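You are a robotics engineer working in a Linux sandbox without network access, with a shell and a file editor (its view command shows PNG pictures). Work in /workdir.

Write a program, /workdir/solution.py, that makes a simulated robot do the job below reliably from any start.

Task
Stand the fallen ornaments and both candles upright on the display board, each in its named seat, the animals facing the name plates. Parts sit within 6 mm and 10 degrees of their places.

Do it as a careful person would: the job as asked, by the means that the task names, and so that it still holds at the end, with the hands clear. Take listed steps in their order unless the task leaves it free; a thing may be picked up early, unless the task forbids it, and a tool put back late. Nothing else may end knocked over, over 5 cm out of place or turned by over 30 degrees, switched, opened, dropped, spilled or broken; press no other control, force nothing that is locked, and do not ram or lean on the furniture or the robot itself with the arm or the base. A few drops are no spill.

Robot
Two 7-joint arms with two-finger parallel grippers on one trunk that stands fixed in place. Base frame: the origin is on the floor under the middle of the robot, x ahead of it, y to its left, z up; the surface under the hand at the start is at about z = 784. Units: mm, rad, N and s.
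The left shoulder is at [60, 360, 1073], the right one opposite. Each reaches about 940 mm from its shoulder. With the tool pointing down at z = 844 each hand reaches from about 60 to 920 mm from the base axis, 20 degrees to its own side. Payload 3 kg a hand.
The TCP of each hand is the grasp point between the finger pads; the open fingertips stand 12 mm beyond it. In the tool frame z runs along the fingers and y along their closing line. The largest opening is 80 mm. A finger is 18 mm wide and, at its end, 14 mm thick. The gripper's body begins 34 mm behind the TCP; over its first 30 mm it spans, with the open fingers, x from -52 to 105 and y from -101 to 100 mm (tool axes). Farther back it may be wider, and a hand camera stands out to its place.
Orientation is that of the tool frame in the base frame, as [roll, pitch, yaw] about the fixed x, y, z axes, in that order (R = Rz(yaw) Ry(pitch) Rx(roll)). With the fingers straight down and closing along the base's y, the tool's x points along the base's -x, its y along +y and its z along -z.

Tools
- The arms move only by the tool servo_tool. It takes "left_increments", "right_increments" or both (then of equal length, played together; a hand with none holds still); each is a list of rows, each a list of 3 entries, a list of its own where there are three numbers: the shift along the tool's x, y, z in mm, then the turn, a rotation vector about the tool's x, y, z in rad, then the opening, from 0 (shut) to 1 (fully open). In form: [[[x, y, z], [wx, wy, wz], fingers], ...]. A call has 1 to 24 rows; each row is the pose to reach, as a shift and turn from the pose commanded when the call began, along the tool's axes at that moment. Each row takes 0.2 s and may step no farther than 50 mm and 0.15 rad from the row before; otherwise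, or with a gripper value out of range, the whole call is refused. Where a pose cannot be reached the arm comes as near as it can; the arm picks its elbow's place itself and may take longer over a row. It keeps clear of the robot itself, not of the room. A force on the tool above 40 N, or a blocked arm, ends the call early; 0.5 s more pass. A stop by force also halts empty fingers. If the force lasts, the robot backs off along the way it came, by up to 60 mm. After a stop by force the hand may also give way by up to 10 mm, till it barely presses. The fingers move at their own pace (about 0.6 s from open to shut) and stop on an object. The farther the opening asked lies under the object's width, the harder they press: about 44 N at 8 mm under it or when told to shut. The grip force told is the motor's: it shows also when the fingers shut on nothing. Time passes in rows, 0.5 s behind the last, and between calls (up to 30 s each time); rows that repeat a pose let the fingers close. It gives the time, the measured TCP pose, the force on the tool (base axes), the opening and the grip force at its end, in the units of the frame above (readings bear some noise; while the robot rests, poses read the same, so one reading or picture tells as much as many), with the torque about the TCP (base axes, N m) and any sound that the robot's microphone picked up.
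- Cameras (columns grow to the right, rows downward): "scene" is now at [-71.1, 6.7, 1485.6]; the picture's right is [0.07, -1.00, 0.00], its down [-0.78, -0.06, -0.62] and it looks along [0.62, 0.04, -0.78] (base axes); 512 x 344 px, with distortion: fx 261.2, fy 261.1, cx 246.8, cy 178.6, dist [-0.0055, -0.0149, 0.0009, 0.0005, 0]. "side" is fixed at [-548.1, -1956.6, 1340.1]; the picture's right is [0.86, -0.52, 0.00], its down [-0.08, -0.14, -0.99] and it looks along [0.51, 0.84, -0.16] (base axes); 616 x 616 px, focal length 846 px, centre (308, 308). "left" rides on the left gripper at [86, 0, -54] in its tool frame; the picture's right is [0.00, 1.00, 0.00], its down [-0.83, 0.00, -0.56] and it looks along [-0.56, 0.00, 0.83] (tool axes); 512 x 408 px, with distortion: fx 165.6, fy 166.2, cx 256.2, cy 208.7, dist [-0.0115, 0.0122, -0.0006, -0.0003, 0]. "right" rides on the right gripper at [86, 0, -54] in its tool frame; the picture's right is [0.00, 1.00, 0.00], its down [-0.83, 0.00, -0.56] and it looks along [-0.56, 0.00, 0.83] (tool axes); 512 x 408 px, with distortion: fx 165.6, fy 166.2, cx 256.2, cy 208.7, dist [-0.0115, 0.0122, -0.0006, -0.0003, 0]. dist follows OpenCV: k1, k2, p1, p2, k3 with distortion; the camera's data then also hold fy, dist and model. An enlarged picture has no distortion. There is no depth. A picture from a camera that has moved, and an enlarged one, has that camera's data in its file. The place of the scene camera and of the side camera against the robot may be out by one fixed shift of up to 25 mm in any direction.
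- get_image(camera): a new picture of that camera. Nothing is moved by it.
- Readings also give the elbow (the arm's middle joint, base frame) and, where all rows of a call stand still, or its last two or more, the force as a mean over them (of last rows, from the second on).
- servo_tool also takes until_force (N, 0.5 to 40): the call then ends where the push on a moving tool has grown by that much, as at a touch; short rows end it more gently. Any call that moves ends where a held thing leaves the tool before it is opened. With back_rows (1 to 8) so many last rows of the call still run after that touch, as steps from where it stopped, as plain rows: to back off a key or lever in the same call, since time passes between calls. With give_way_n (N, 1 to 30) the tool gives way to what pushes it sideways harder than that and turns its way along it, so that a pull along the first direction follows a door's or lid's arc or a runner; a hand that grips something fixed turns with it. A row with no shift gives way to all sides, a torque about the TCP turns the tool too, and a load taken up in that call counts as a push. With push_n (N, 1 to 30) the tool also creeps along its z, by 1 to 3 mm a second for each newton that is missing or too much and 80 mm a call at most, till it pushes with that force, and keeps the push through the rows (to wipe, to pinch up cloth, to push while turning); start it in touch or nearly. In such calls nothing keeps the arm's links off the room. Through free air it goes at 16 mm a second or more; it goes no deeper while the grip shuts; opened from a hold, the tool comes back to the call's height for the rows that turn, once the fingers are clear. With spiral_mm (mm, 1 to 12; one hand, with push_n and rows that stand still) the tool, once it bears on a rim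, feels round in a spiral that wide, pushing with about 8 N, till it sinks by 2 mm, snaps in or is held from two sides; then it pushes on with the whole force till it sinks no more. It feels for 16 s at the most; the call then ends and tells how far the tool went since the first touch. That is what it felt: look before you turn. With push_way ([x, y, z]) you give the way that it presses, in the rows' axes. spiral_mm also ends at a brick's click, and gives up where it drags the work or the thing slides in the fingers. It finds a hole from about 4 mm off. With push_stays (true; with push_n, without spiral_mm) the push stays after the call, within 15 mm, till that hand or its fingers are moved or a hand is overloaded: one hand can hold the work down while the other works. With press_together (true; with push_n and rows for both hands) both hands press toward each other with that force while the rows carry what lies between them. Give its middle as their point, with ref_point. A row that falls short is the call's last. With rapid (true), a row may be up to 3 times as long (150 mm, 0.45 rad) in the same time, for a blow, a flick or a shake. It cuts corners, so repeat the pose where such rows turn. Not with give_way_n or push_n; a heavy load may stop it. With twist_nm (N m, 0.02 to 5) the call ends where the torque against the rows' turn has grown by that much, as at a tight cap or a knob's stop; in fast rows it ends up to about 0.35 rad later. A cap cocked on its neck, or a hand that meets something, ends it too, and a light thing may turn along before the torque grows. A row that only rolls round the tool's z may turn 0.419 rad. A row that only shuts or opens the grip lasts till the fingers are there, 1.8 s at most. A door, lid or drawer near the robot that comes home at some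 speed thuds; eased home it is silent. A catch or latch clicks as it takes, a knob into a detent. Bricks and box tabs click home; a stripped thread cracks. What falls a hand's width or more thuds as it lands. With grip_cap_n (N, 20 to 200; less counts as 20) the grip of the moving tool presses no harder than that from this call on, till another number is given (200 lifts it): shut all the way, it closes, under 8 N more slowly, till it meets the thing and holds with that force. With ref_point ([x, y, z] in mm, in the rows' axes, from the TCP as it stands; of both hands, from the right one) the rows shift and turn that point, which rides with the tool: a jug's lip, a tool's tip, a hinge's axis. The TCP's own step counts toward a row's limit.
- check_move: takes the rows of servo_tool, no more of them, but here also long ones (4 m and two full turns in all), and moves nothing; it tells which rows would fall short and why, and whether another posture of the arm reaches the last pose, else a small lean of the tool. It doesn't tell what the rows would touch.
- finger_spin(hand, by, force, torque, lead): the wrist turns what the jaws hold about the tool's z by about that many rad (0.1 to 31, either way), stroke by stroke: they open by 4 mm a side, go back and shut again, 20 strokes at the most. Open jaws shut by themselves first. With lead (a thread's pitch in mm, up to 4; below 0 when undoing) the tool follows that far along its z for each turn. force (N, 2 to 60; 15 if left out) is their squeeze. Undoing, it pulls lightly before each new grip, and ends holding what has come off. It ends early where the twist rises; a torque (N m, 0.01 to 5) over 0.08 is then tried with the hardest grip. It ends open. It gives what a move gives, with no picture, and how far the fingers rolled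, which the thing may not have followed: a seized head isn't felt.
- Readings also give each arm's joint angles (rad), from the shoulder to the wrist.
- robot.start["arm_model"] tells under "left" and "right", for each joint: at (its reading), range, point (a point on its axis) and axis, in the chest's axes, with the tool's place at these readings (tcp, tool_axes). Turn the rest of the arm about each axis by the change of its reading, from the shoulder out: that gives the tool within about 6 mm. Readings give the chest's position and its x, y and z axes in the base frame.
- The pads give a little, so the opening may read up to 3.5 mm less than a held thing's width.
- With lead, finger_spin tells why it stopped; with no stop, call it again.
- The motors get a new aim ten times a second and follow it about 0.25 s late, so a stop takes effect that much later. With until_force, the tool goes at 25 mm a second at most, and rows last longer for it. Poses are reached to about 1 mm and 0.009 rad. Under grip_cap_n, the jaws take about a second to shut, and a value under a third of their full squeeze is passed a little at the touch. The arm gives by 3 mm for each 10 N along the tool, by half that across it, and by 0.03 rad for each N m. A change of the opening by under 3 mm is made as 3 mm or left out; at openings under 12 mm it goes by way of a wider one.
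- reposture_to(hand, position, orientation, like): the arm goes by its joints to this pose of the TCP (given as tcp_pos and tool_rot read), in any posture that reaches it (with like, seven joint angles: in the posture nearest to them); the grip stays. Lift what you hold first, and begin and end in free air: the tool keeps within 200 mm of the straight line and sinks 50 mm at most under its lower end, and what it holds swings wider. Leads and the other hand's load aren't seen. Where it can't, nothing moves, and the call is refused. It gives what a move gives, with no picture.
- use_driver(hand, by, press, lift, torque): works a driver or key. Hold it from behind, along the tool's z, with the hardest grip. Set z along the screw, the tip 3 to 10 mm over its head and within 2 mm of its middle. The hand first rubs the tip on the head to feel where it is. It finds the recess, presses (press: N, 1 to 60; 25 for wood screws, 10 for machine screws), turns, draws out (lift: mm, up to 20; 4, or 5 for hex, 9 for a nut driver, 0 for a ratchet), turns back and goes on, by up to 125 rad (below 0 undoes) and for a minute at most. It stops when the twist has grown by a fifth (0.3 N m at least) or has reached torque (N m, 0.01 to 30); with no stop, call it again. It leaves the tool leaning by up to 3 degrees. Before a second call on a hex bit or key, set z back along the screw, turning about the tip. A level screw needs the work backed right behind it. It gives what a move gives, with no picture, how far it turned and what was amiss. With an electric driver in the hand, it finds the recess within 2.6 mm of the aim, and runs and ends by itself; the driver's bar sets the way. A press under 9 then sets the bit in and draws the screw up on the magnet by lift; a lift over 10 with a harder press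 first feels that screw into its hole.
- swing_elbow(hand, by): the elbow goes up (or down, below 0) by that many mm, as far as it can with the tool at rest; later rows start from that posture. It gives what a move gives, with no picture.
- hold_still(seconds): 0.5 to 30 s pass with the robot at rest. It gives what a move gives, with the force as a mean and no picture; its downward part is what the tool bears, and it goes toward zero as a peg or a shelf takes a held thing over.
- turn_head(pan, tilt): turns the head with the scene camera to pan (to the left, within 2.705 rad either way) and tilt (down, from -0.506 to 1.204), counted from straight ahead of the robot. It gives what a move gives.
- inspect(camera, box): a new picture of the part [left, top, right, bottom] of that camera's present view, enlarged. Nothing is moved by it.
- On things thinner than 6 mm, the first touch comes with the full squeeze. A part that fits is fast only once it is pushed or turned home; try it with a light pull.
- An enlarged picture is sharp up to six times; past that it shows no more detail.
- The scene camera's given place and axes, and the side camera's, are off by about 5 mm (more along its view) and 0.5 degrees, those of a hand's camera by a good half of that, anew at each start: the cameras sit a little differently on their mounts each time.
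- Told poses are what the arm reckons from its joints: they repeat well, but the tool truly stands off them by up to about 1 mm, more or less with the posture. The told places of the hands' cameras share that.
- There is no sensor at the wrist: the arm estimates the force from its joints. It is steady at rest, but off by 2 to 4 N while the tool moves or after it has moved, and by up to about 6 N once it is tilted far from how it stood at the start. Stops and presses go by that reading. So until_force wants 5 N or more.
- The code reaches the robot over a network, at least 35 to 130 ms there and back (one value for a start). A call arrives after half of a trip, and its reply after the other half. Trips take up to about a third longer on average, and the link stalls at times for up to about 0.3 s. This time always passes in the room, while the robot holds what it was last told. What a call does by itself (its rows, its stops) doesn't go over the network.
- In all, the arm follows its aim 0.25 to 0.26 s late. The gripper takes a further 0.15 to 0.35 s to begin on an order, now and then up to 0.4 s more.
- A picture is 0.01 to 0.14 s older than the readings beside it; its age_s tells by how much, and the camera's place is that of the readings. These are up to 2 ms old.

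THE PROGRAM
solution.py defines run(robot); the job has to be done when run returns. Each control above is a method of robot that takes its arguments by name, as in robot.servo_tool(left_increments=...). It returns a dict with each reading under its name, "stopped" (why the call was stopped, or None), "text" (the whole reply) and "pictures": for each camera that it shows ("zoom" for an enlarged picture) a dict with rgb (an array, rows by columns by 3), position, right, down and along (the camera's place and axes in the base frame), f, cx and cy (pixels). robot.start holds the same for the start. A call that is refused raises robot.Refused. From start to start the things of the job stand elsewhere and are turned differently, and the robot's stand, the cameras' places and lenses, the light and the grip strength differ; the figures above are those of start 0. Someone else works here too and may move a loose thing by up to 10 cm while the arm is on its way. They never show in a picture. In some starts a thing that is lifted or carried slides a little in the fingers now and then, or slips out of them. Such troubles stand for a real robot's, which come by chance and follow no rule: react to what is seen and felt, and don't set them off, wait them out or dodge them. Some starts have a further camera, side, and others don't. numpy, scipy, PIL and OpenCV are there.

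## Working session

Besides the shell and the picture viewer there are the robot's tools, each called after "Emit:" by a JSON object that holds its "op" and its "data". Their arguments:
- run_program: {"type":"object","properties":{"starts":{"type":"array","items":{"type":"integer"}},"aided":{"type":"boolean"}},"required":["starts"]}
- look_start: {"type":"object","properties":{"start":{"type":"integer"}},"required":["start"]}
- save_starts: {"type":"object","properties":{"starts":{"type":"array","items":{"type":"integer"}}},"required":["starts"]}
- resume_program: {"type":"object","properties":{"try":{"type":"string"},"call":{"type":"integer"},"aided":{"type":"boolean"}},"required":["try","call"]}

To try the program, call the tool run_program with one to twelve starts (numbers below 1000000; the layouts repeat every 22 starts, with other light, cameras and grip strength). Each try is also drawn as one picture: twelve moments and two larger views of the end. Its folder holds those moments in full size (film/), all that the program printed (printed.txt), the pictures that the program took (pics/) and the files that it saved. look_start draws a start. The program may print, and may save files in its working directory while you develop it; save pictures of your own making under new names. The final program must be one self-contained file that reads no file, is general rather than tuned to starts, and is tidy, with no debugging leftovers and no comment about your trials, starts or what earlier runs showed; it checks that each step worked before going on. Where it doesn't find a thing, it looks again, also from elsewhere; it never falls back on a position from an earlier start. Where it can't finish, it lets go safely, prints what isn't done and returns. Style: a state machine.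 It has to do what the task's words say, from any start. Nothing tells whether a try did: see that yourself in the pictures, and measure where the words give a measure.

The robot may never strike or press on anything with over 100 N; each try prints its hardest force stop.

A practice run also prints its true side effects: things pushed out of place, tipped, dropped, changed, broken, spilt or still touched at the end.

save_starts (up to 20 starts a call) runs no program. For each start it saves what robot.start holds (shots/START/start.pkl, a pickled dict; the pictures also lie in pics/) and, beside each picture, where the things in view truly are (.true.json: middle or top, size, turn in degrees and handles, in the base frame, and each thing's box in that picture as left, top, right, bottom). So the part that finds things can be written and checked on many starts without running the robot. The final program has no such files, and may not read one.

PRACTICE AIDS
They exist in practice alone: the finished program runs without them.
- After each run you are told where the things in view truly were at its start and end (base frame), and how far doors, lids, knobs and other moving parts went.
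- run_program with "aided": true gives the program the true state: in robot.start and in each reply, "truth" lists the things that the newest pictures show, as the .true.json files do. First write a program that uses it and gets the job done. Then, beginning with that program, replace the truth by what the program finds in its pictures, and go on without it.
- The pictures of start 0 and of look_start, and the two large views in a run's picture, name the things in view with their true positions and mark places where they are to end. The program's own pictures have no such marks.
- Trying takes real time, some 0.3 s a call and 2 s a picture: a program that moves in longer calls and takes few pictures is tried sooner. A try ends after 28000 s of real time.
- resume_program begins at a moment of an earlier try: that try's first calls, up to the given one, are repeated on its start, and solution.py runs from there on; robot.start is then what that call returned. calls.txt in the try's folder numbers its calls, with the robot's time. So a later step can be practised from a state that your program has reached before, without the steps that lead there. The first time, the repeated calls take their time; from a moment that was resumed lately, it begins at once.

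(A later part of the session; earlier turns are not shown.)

```bash
cd /workdir && cat src/35_shapes.py src/36_room.py src/40_hand.py
```

```text
# ------------------------------------------------------- the things of the job

ONE, PAIR, ROUND, SQUARE = range(4)
ALL_ROUND, HALF_ROUND = range(0, 360, 10), range(0, 181, 10)
SIDE_RESTS = ((0, 0), (88, 0), (-88, 0), (113, -4), (-113, -4), (180, -6), (0, 40))


class Grasp:
    """A tool pose in a thing's own frame, with the width that the fingers meet there and what using it costs."""

    def __init__(self, tool, width, cost=0.0):
        self.tool, self.width, self.cost = tool, width, cost
        self.opening = min(OPENING, 2 * math.ceil((width + 9) / 2))
        self.lean = math.acos(np.clip(-tool[2, 2], -1, 1)) / DEG

    def headroom(self):
        """How far the hand stays above the ground when the thing stands upright."""
        balls = move_balls(self.tool, np.vstack([Gripper.at(self.opening).points, WRIST_BALLS]))
        return (balls[:, 2] - balls[:, 3]).min()


class Shape:
    """A thing's form. Each part is the hull of some spheres (x, y, z, radius) and has one colour.

    The origin is the middle of the footprint, z is up and x is where an animal looks. Rests are the
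    (roll, pitch) at which it can lie; the sign is the colour that it is spotted by. A grip is a point,
    a closing line, the angles about that line to come from, and a cost. A disc (z, radius, up or down)
    is a pale round face.
    """

    def __init__(self, parts, sign, rests, grips, folds=1, foliage=(), discs=()):
        self.sign, self.grips, self.folds, self.leafy = sign, grips, folds, bool(foliage)
        self.rests = [turn(Y, pitch) @ turn(X, roll) for roll, pitch in rests]
        self.discs = discs
        self.foliage = np.array(foliage, float).reshape(-1, 4)
        self.parts, balls = [], [self.foliage]
        for colour, kind, spheres in parts:
            spheres = np.array(spheres, float)
            if kind in (ONE, PAIR):
                for side in (1, -1)[:1 + kind]:
                    self.parts.append((colour, spheres * (1, side, 1, 1)))
                    balls += [self.strung(a, b) for a, b in itertools.combinations_with_replacement(self.parts[-1][1], 2)]
            else:
                self.parts.append((colour, np.vstack([self.ring(sphere, kind, 32 if kind == ROUND else 4) for sphere in spheres])))
                balls.append(self.packed(spheres[0], spheres[-1], kind))
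        self.spheres = np.vstack([spheres for _, spheres in self.parts])
        self.balls = np.unique(np.vstack(balls).round(2), axis=0)
        low, high = (self.spheres[:, :3] - self.spheres[:, 3:]).min(0), (self.spheres[:, :3] + self.spheres[:, 3:]).max(0)
        self.centre, self.radius, self.height = (low + high) / 2, np.linalg.norm(high - low) / 2, high[2]
        self.least_width = (high - low).min()
        marked = np.vstack([self.foliage] + [spheres for colour, spheres in self.parts if colour == sign])
        self.sign_centre = np.average(marked[:, :3], 0, marked[:, 3] ** 2)

    @staticmethod
    def strung(a, b):
        return np.linspace(a, b, 1 + math.ceil(np.linalg.norm((a - b)[:3]) / max(5, 0.8 * min(a[3], b[3]))))

    @staticmethod
    def ring(sphere, kind, count):
        angles = (np.arange(count) / count + 1 / 8) * 2 * math.pi
        around = np.column_stack([np.cos(angles), np.sin(angles)])
        if kind == SQUARE:
            around /= np.abs(around).max(1, keepdims=True)
        return np.hstack([around * sphere[0], np.tile(sphere[2:], (count, 1))])

    def packed(self, bottom, top, kind, radius=7.0):
        """Balls that line the walls of a round or square part."""
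        bottom, top = [np.array([x + r - radius, 0, z + end * (r - radius), radius])
                       for (x, _, z, r), end in ((bottom, -1), (top, 1))]
        if top[2] < bottom[2]:
            return np.zeros((0, 4))
        layers = np.linspace(bottom, top, 2 + int((top[2] - bottom[2]) / 12))
        return np.vstack([self.ring(layer, kind, 8 if top[0] < 13 else 16) for layer in layers])

    def silhouettes(self, local, count):
        """Each part's silhouette for an eye that sees the thing at this pose: corners and supporting lines."""
        angles = np.arange(count) * 2 * math.pi / count
        ways = np.column_stack([np.cos(angles), np.sin(angles)])
        centres, radii = apply(local, self.spheres[:, :3]), self.spheres[:, 3:]
        along, depth = centres[:, :2] @ ways.T, np.maximum(centres[:, 2:], radii + 1)
        reach = (along * depth + radii * np.sqrt(along ** 2 + depth ** 2 - radii ** 2)) / (depth ** 2 - radii ** 2)
        ends = np.cumsum([0] + [len(spheres) for _, spheres in self.parts])
        outermost = np.array([first + reach[first:end].argmax(0) for first, end in zip(ends, ends[1:])])
        lines = reach[outermost, np.arange(count)]
        normals = unit(np.dstack([np.broadcast_to(ways, lines.shape + (2,)), -lines]))
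        return centres[outermost] + normals * radii[outermost], lines, ways

    def outline(self, frame, eye, spacing=1.5):
        """Points on the outline as seen from the eye, their outward normals and the part that each belongs to."""
        sight = looking(eye, apply(frame, self.centre))
        corners, lines, ways = self.silhouettes(inverse(sight) @ frame, 48)
        sides = (np.roll(corners, -1, 1) - corners).reshape(-1, 3)
        normals = np.cross(sides, unit(corners.reshape(-1, 3)))
        lengths = np.linalg.norm(normals, axis=1)
        ends = np.cumsum(lengths)
        stations = np.arange(spacing / 2, ends[-1], spacing)
        side = np.searchsorted(ends, stations)
        points = corners.reshape(-1, 3)[side] + sides[side] * (1 - (ends[side] - stations) / lengths[side])[:, None]
        part = side // len(ways)
        outside = (((points[:, :2] / points[:, 2:]) @ ways.T)[:, None] - lines).max(2) * points[:, 2:]
        outside[np.arange(len(points)), part] = 1
        free = outside.min(1) > 0.05
        pieces = [(apply(sight, points[free]), unit(normals[side[free]]) @ sight[:3, :3].T, part[free])]
        for rim in self.disc_rims(frame, eye):
            across = unit(np.cross(np.roll(rim, -1, 0) - np.roll(rim, 1, 0), rim - eye))
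            near = (rim - rim.mean(0)) @ unit(eye - rim.mean(0)) > -2
            pieces.append((rim[near], across[near], np.full(near.sum(), len(self.parts))))
        return [np.concatenate(column) for column in zip(*pieces)]

    def disc_rims(self, frame, eye):
        """The rims of the discs that face the eye."""
        own = apply(inverse(frame), eye)
        return [apply(frame, self.ring((radius, 0, z, 0), ROUND, 48)[:, :3])
                for z, radius, facing in self.discs if unit(own - Z * z)[2] * facing > 0.2]

    def landmarks(self, frame):
        """A few points spread over the thing."""
        return apply(frame, self.spheres[::1 + len(self.spheres) // 16, :3])

    def lowest(self, frame):
        """Height of the lowest point, foliage aside."""
        return float((apply(frame, self.spheres[:, :3])[:, 2] - self.spheres[:, 3]).min())

    def resting(self, rotation, place):
        """The pose with this rotation that has its centre over a place on the ground."""
        frame = pose(rotation, np.asarray(place, float) - rotation @ self.centre)
        return shifted(frame, Z * (place[2] - self.lowest(frame)))

    def variants(self, frame):
        """All poses that cannot be told from this one."""
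        count = 1 if self.leafy else self.folds
        if self.discs and abs(frame[2, 2]) < 0.7:
            frame = tool_pose(frame[:3, 3], frame[:3, 2], Z)
        return np.array([frame @ pose(turn(Z, 360 * k / count)) for k in range(count)])

    def grasps(self):
        """All ways to grip along the grips that keep the hand clear of the thing."""
        found = []
        for point, closing, angles, cost in self.grips:
            across = unit(np.cross(closing, np.cross(-Z if abs(closing[2]) < 0.7 else Y, closing)))
            for angle, flip, shallow in itertools.product(angles, (1, -1), (0, 3.5)):
                tool = backed(tool_pose(point, turn(closing, angle) @ across, closing * flip), PAD_MIDDLE + shallow)
                balls = move_balls(inverse(tool), self.balls)
                outside = np.maximum(np.abs(balls[:, [0, 2]] - (0, PAD_MIDDLE)) - 9, 0)
                bulge = balls[:, 3] ** 2 - (outside ** 2).sum(1)
                sides, bulge = balls[bulge > 0, 1], np.sqrt(bulge[bulge > 0])
                if not len(sides):
                    continue
                low, high = (sides - bulge).min(), (sides + bulge).max()
                grasp = Grasp(tool @ pose(None, Y * (low + high) / 2), high - low, cost + shallow / 20)
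                balls[:, 1] -= (low + high) / 2
                swept = np.vstack([balls + (0, 0, back, 0) for back in (0, 8, 16, 28)])
                slack = (Gripper.at(grasp.opening).boxes.distance(swept[:, :3]) - swept[:, 3]).min()
                pinched = (Gripper.at(grasp.width + 1).boxes.distance(balls[:, :3]) - balls[:, 3]).min()
                if slack > 1.5 and pinched > -0.5 and abs(low + high) < 10:
                    grasp.cost += max(0, 4 - slack) / 3
                    found.append(grasp)
        return found


def animal_grips(waist, shoulder):
    """By the flanks at the waist or the shoulders, or from back to belly between the legs; each is (x, z)."""
    flanks = [((waist[0], 0, waist[1]), Y, ALL_ROUND, 0)]
    flanks += [((shoulder[0] + ahead, 0, shoulder[1]), Y, range(0, 41, 10), 0.3 + ahead / 6) for ahead in (0, 2.5, 5)]
    return flanks + [((waist[0] - back, 0, waist[1]), turn(X, roll) @ Z, ALL_ROUND, abs(roll) / 100 + back / 20)
                     for roll in range(-40, 41, 10) for back in (0, 3)]


def pot_grips():
    """From each of the four sides, almost level, under the leaves."""
    return [(turn(Z, yaw) @ (-19.5, 0, z), turn(Z, yaw) @ Y, (-90, -84, -78), (62 - z) / 100)
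            for yaw in range(0, 360, 90) for z in (24, 30, 40, 62)]


SHAPES = {
    "lion": Shape([
        ("ochre", ONE, [(-19.5, 0, 37.3, 10.8), (17.1, 0, 38.1, 13.6), (-27.7, 0, 39.8, 4.0)]),
        ("brown", ONE, [(31.0, 0, 45.4, 15.6)]),
        ("ochre", ONE, [(43.1, 0, 46.5, 9.1), (53.3, 0, 42.3, 4.8)]),
        ("ochre", PAIR, [(-21.4, 9.9, 29.1, 5.4), (-21.0, 9.8, 4.4, 4.0)]),
        ("ochre", PAIR, [(21.1, 9.6, 30.0, 5.4), (21.1, 9.4, 4.4, 4.0)]),
        ("ochre", ONE, [(-30.4, 0, 42.3, 1.5), (-41.4, 0, 21.8, 2.5)])],
        "ochre", SIDE_RESTS, animal_grips((0, 37), (21, 33))),
    "panda": Shape([
        ("white", ONE, [(-15.3, 0, 35.0, 15.4), (7.4, 0, 35.9, 16.2)]),
        ("black", ONE, [(19.5, 0, 35.4, 16.8)]),
        ("white", ONE, [(42.0, 0, 40.4, 12.9), (52.5, 0, 37.3, 6.3), (37.2, 0, 40.0, 11.0)]),
        ("black", PAIR, [(41.8, 8.1, 53.1, 3.3)]),
        ("black", PAIR, [(-18.8, 9.4, 23.9, 6.8), (-19.2, 9.4, 6.0, 5.4)]),
        ("black", PAIR, [(19.7, 9.6, 28.0, 7.5), (19.3, 9.6, 6.0, 5.4)]),
        ("black", ONE, [(-10.8, 0, 28.2, 9.8), (13.2, 0, 28.2, 9.7)])],
        "black", SIDE_RESTS, animal_grips((0, 35), (19.5, 34))),
    "rhino": Shape([
        ("slate", ONE, [(-17.2, 0, 36.9, 16.2), (19.1, 0, 37.1, 17.3)]),
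        ("slate", ONE, [(31.8, 0, 36.5, 12.6), (54.1, 0, 28.8, 7.4)]),
        ("slate", ONE, [(56.8, 0, 34.9, 3.4), (62.8, 0, 48.7, 0.9)]),
        ("slate", PAIR, [(36.2, 6.5, 50.7, 1.8)]),
        ("slate", PAIR, [(-19.9, 11.0, 30.6, 8.5), (-20.1, 11.1, 6.3, 5.8)]),
        ("slate", PAIR, [(19.9, 10.9, 31.0, 8.6), (20.0, 11.1, 6.3, 5.8)]),
        ("slate", ONE, [(-33.1, 0, 42.2, 2.0), (-37.2, 0, 28.3, 1.8)])],
        "slate", SIDE_RESTS, animal_grips((0, 36), (20, 33))),
    "tiger": Shape([
        ("orange", ONE, [(-28.3, 0, 40.2, 12.5), (13.8, 0, 37.4, 14.0)]),
        ("orange", PAIR, [(19.5, 5.1, 50.6, 6.9), (18.8, 9.0, 33.0, 7.0)]),
        ("orange", ONE, [(28.6, 0, 38.5, 13.5), (45.5, 0, 40.7, 10.3)]),
        ("orange", ONE, [(53.3, 0, 41.4, 13.4), (65.8, 0, 35.2, 6.2)]),
        ("orange", PAIR, [(45.4, 12.2, 56.3, 3.4), (48.0, 8.0, 50.0, 3.6)]),
        ("orange", PAIR, [(18.5, 9.0, 32.9, 6.7), (23.1, 8.8, 5.0, 3.7)]),
        ("orange", PAIR, [(23.5, 8.6, 4.0, 4.0), (28.1, 8.3, 3.0, 2.8)]),
        ("orange", ONE, [(-29.3, 7.6, 38.0, 8.9), (-22.5, 9.3, 21.1, 5.8)]),
        ("orange", ONE, [(-23.1, 10.0, 20.9, 4.5), (-30.1, 9.5, 13.9, 3.5), (-29.6, 10.2, 4.0, 4.0)]),
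        ("orange", ONE, [(-29.2, 9.9, 4.0, 4.0), (-22.9, 9.5, 3.4, 3.4)]),
        ("orange", ONE, [(-29.9, -8.2, 37.9, 10.4), (-26.5, -9.6, 22.7, 5.5)]),
        ("orange", ONE, [(-26.6, -9.8, 22.2, 4.4), (-35.9, -10.7, 13.9, 3.3), (-34.6, -10.0, 3.9, 3.9)]),
        ("orange", ONE, [(-34.5, -9.7, 4.1, 4.1), (-28.0, -10.1, 3.4, 3.2)]),
        ("orange", ONE, [(-40.2, 0, 44.9, 2.8), (-47.3, 0, 38.2, 2.7)]),
        ("orange", ONE, [(-47.2, 0, 38.0, 2.4), (-53.9, 0, 18.3, 2.4)]),
        ("orange", ONE, [(-53.5, 0, 17.7, 2.1), (-64.7, 0, 13.2, 2.2)])],
        "orange", SIDE_RESTS, animal_grips((-3, 38), (19, 38))),
    "candle": Shape(
        [("gold", ROUND, [(21.5, 0, 2.5, 2.5), (24.7, 0, 61.2, 0.5)])],
        "gold", ((0, 0), (-88, 0), (180, 0)),
        [((0, 0, z), X, HALF_ROUND, abs(z - 33) / 40) for z in (31, 40, 47)] + [((0, 0, 31), Z, (0,), 1.0)],
        folds=12, discs=((0, 15.3, -1), (61.7, 23.4, 1))),
    "spray": Shape([
        ("green", SQUARE, [(15.9, 0, 1.5, 1.5), (16.1, 0, 28.0, 1.5)]),
        ("white", SQUARE, [(16.1, 0, 30.0, 1.5), (16.1, 0, 79.2, 1.5)]),
        ("grey", ROUND, [(10.9, 0, 82.0, 1.2), (10.1, 0, 105.8, 2.0)])],
        "green", ((0, 0), (90, 0)),
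        [((0, 0, z), X, HALF_ROUND, abs(z - 46) / 60) for z in (46, 60, 73)], folds=4),
    "flowers": Shape(
        [("white", SQUARE, [(24.0, 0, 3.0, 3.0), (33.2, 0, 78.0, 3.0)])],
        "leaf", ((0, 0), (0, 84)), pot_grips(), folds=4,
        foliage=[(-49, -10, 95, 14), (-2, -36, 98, 18), (10, 0, 114, 33), (-86, -4, 131, 36), (-41, 16, 135, 51),
                 (-34, 64, 138, 29), (-86, -56, 142, 24), (-142, -36, 150, 20), (-34, -88, 154, 27), (-30, -4, 162, 63),
                 (-96, 12, 168, 48), (-2, -36, 182, 50), (-90, -72, 194, 36), (-106, -136, 198, 27), (-58, -100, 210, 42),
                 (-58, 48, 210, 40), (-16, -114, 222, 42), (-22, 0, 226, 74), (-86, -160, 234, 23), (-134, -144, 240, 36),
                 (-46, -12, 238, 58), (18, -60, 242, 39), (18, 84, 262, 23), (-76, -128, 270, 30), (2, -44, 270, 56),
                 (10, -120, 274, 21), (-18, -32, 282, 49), (26, -76, 298, 40), (34, 62, 302, 32), (18, 0, 294, 44)]),
}


# ---------------------------------------------- the board and the room round it
# Places are in the board's frame: origin in the middle of its top, x away from the name plates.

TABLE_HEIGHT = 784.0
BOARD_HALF = np.array([65.0, 340.0])
BOARD_THICKNESS = 17.0
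POCKET_DEPTH, FELT_DEPTH = 6.0, 3.2
PLATE_X, PLATE_Z, PLATE_HALF = -51.8, 1.0, np.array([9.5, 34.6])
SEAT_X = 11.1
TABLE_TOP = (((-340, -380), (417, 385)), ((-340, 0), (-20, 520)))
FURNITURE = (
    ((-333, -369, -800), (417, 1200, -BOARD_THICKNESS)),                      # table
    ((*-BOARD_HALF, -BOARD_THICKNESS), (*BOARD_HALF, 0)),                     # board
    ((412, -1500, -800), (700, 1500, 1500)),                                  # wall
    ((-28, 377, -20), (417, 513, 1500)),                                      # pillar
    ((-90, 505, -20), (417, 1200, 1500)),                                     # other people's things
    ((200, -1500, -800), (417, -495, -40)),                                   # dresser
    ((355, -1500, -40), (417, -495, 1500)),                                   # mirror
    ((220, -1500, 140), (417, -510, 1500)))                                   # curtain
BEHIND_BOARD = ((70, -480, -20), (417, 385, 205))
FRESHENER = Shape.strung(np.array([0, 0, 20, 46]), np.array([0, 0, 185, 46]))
ROBOT_STAND = ((-400, -500, 0), (170, 500, 742))                              # in the base frame


class Seat:
    def __init__(self, name, y, length, width):
        self.name, self.centre, self.half = name, np.array([SEAT_X, y, 0.0]), np.array([length, width]) / 2
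        self.round = name == "candle"

    def poses(self, board):
        """The ways in which its thing may stand in it; an animal has one, facing the name plate."""
        folds = SHAPES[self.name].folds
        return np.array([board @ pose(turn(Z, 180 + 360 * k / folds), self.centre - Z * POCKET_DEPTH) for k in range(folds)])


SEATS = [Seat("spray", 291.1, 38.9, 38.9), Seat("panda", 207.7, 54.9, 36.4), Seat("rhino", 124.3, 57.9, 39.4),
         Seat("candle", 40.8, 53.4, 53.4), Seat("candle", -42.7, 53.4, 53.4), Seat("lion", -124.2, 57.4, 31.4),
         Seat("tiger", -201.8, 88.4, 33.4), Seat("flowers", -297.6, 59.9, 59.9)]

# The pot comes last, because its flowers overhang the seats beside it.
ORDER = ("panda", "rhino", "lion", "spray", "candle", "candle", "tiger", "flowers")


# -------------------------------------------------------------------- motion

TRAVEL_MARGIN = 22.0
FREE_GAP = 18.0
TOUCH_N, PULL_N, FIRM_N, GRIP_N = 7.0, 15.0, 14.0, 40.0


class Hand:
    """One arm with its gripper: readings, planned travel and guarded straight moves."""

    def __init__(self, cell, name):
        start = cell.robot.start
        self.cell, self.name = cell, name
        self.arm = Arm(start["arm_model"][name], pose(np.array(start["chest axes"]).T, start["chest position"]))
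        self.fingers = min(1.0, start[name + "_width"] / OPENING)
        self.load = self.grasp = None
        self.travelled, self.shunned = 0.0, np.zeros((0, 7))
        self.random = np.random.default_rng(0)
        joints, costs = self.arm.postures(hanging((310, math.copysign(420, self.arm.shoulder[1]), 1080))[None])
        self.home = joints[0, costs[0].argmin()]

    def reading(self, key):
        return self.cell.readings[f"{self.name}_{key}"]

    @property
    def tool(self):
        return pose(Rotation.from_euler("xyz", self.reading("tool_rot")).as_matrix(), self.reading("tcp_pos"))

    @property
    def joints(self):
        return np.array(self.reading("joint angles"))

    @property
    def width(self):
        return self.reading("width")

    @property
    def other(self):
        return self.cell.hands[HANDS[1 - HANDS.index(self.name)]]

    @property
    def load_pose(self):
        return self.tool @ inverse(self.grasp.tool)

    @property
    def lost_load(self):
        return self.load is not None and self.width < 0.5 * self.load.shape.least_width

    def load_balls(self):
        """The balls of the held thing in the tool frame."""
        return move_balls(inverse(self.grasp.tool), self.load.shape.balls) if self.load else None

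    def solid(self, joints=None, opening=None, gripper=True):
        """Boxes and balls of this arm, as an obstacle to the other one."""
        tools, links = self.arm.outline((self.joints if joints is None else joints)[None])
        balls = [links[0], self.arm.column, move_balls(tools[0], WRIST_BALLS)]
        if not gripper:
            return [], balls
        if self.load:
            balls.append(move_balls(tools[0], self.load_balls()))
        return Gripper.at(self.width if opening is None else opening).boxes.moved(tools[0]), balls

    def gap(self, joints, obstacles, opening, load=None):
        """Clearance of the whole arm and of a load (balls in the tool frame) at each posture."""
        tools, links = self.arm.outline(joints)
        gap = np.minimum(obstacles.hand_gap(tools, opening), obstacles.ball_gap(links))
        gap = np.minimum(gap, ball_gaps(move_balls(tools, Gripper.at(opening).points[::3]), self.arm.column))
        if load is not None:
            load = move_balls(tools, load)
            own = [ball_gaps(one[None], np.vstack([arm[:-4], self.arm.column]))[0] for one, arm in zip(load, links)]
            gap = np.minimum(gap, np.minimum(obstacles.ball_gap(load), own))
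        return gap

    def way_free(self, a, b, obstacles, margin):
        joints = np.linspace(a, b, int(np.abs(b - a).max() / 0.045) + 2)
        load = self.load_balls()
        return all(self.gap(part, obstacles, self.width, load).min() >= margin
                   for part in (joints[2::5], joints) if len(part))

    def detours(self, start, goal, count, spread):
        """Postures that put the tool above or beside its straight way."""
        mix = np.clip(self.random.uniform(-0.2, 1.2, (count, 1)), 0, 1)
        joints = start + (goal - start) * mix + self.random.normal(0, spread, (count, 7))
        tools = self.arm.outline(np.vstack([start, goal, joints]))[0]
        offsets = self.random.uniform((-200, -120, 0), (80, 120, 300), (count, 3)) * self.random.random((count, 1)) ** 0.7
        tools[2:, :3, 3] = tools[0, :3, 3] + (tools[1, :3, 3] - tools[0, :3, 3]) * mix + offsets
        joints, found = self.arm.refine(tools[2:], joints, 12, False)
        return joints[found]

    def find_way(self, goal, obstacles):
        """Postures to pass on a clear way to the goal: a lazily checked road map."""
        start, load = self.joints, self.load_balls()
        ends = self.gap(np.array([start, goal]), obstacles, self.width, load)
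        margin = min(TRAVEL_MARGIN, ends.min() - 0.25 * abs(ends.min()) - 1)
        if self.way_free(start, goal, obstacles, margin):
            return [goal]
        for count, spread in ((50, 0.05), (120, 0.25), (240, 0.6)):
            nodes = np.vstack([start, goal, self.detours(start, goal, count, spread)])
            gaps = self.gap(nodes, obstacles, self.width, load)
            usable = (gaps > margin + 3) | (np.arange(len(nodes)) < 2)
            nodes, toll = nodes[usable], np.maximum(0, 50 - gaps[usable]) / 100
            height = self.arm.outline(nodes)[0][:, 2, 3]
            toll += (height - height.min()) / (250 if self.load else 1000)
            length = cdist(*[nodes * (1.5, 1.5, 1, 1.2, 0.7, 0.7, 0.4)] * 2) + 0.2 + (toll[:, None] + toll[None]) / 2
            checked = set()
            for _ in range(3 * count):
                total, before = dijkstra(length, indices=0, return_predecessors=True)
                if not np.isfinite(total[1]):
                    break
                way = [1]
                while way[0] != 0:
                    way.insert(0, before[way[0]])
                for a, b in zip(way, way[1:]):
                    if (a, b) not in checked and not self.way_free(nodes[a], nodes[b], obstacles, margin):
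                        length[a, b] = length[b, a] = 0
                        break
                    checked.add((a, b))
                else:
                    return list(nodes[way[1:]])
        raise Trouble(f"no clear way for the {self.name} hand")

    def hop(self, a, b, tool=None):
        """Goes from posture to posture, in pieces so short that the tool stays near the straight line of each."""
        tools = self.arm.outline(np.linspace(a, b, 11))[0]
        places, target = tools[:, :3, 3], tools[-1] if tool is None else tool
        astray = np.linalg.norm(places - np.linspace(places[0], places[-1], 11), axis=1).max()
        if astray < 130 and places[:, 2].min() > places[[0, -1], 2].min() - 30:
            try:
                self.check(self.cell.call("reposture_to", hand=self.name, position=target[:3, 3].tolist(), like=b.tolist(),
                                          orientation=Rotation.from_matrix(target[:3, :3]).as_euler("xyz").tolist()))
                if departs(self.tool, target, 8, 5):
                    raise Trouble(f"the {self.name} hand did not arrive")
                return
            except Refusal:
                if np.abs(b - a).max() < 0.5:
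                    raise
        self.hop(a, (a + b) / 2)
        self.hop((a + b) / 2, b, tool)

    def travel(self, goal, tool=None):
        """Goes through free air to a posture. One that it fails to reach is shunned from then on."""
        self.withdraw()
        self.travelled = self.cell.readings["time_s"]
        try:
            way = [self.joints] + self.find_way(goal, self.cell.obstacles(self))
            for a, b in zip(way, way[1:]):
                self.hop(a, b, tool if b is way[-1] else None)
        except Trouble:
            self.shunned = np.vstack([self.shunned, goal])
            raise

    def park(self):
        if np.abs(self.joints - self.home).max() > 0.15:
            self.travel(self.home)

    def check(self, reply):
        if self.lost_load:
            raise Trouble(f"the {self.load.name} slipped out of the {self.name} hand")
        if reply["stopped"]:
            raise Trouble(reply["stopped"])

    def line(self, target, step=25.0, touch=None):
        """Moves straight to the target. With touch (N) it ends at a touch, and then returns True."""
        options = {"until_force": touch} if touch else {}
        for _ in range(4):
            change = inverse(self.tool) @ target
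            shift, spin = change[:3, 3], rotvec(change[:3, :3])
            count = max(1, math.ceil(max(np.linalg.norm(shift) / step, np.linalg.norm(spin) / 0.1)))
            rows = [[(shift * k / count).tolist(), (spin * k / count).tolist(), self.fingers]
                    for k in range(1, min(count, 24) + 1)]
            reply = self.cell.call("servo_tool", **{self.name + "_increments": rows}, **options)
            if touch and "as much as was asked" in (reply["stopped"] or ""):
                self.check({"stopped": None})
                return True
            self.check(reply)
            if not departs(self.tool, target, 3, 2):
                break
        if departs(self.tool, target, 6, 3):
            raise Trouble(f"the {self.name} hand fell short")
        return False

    def feel(self, target, step=4.0):
        """Moves toward the target until a touch that recurs at once. Returns how far it is from the target."""
        for attempt in range(5):
            before = self.tool
            if not self.line(target, step, TOUCH_N) or (attempt and difference(before, self.tool)[0] < 2):
                break
        return difference(self.tool, target)[0]

    def withdraw(self):
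        """Leaves a tight place by the straight ways that have the most room."""
        obstacles, load = self.cell.obstacles(self), self.load_balls()
        for _ in range(4):
            if self.gap(self.joints[None], obstacles, self.width, load)[0] > FREE_GAP:
                return
            tool, options = self.tool, []
            back, inward = -tool[:3, 2], unit((self.arm.shoulder - tool[:3, 3]) * (1, 0.3, 0))
            ways = [Z, Z + 0.4 * inward, Z + inward]
            if load is None or back[2] > 0.3:
                ways += [back, back + Z, 3 * back + Z, back + inward]
            for way, toll in zip(unit(ways), (0, 0.1, 0.2, 0.05, 0.1, 0.1, 0.2)):
                tools = np.array([shifted(tool, way * distance) for distance in (3, 8, 15, 24, 35, 50)])
                path = self.arm.follow(self.joints, tools)
                if path is not None:
                    options.append((np.exp(-self.gap(path, obstacles, self.width, load) / 8).sum() + toll, tools[-1]))
            if not options:
                return
            self.line(min(options, key=lambda one: one[0])[1], 6, PULL_N)

    def settle(self, target):
        """Moves straight to the target and takes out the error that remains."""
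        for _ in range(3):
            if departs(self.tool, target, 0.35, 0.25):
                self.line(target)

    def open(self, opening):
        self.fingers = float(np.clip(opening / OPENING, 0, 1))
        for _ in range(3):
            if abs(self.width - self.fingers * OPENING) > 2:
                self.cell.call("servo_tool", **{self.name + "_increments": [[[0, 0, 0], [0, 0, 0], self.fingers]]})

    def shut(self):
        self.fingers = 0.0
        for _ in range(3):
            self.cell.call("servo_tool", grip_cap_n=GRIP_N, **{self.name + "_increments": [[[0, 0, 0], [0, 0, 0], 0.0]]})
            if self.reading("gripper_force") > FIRM_N:
                break
        return self.width
```

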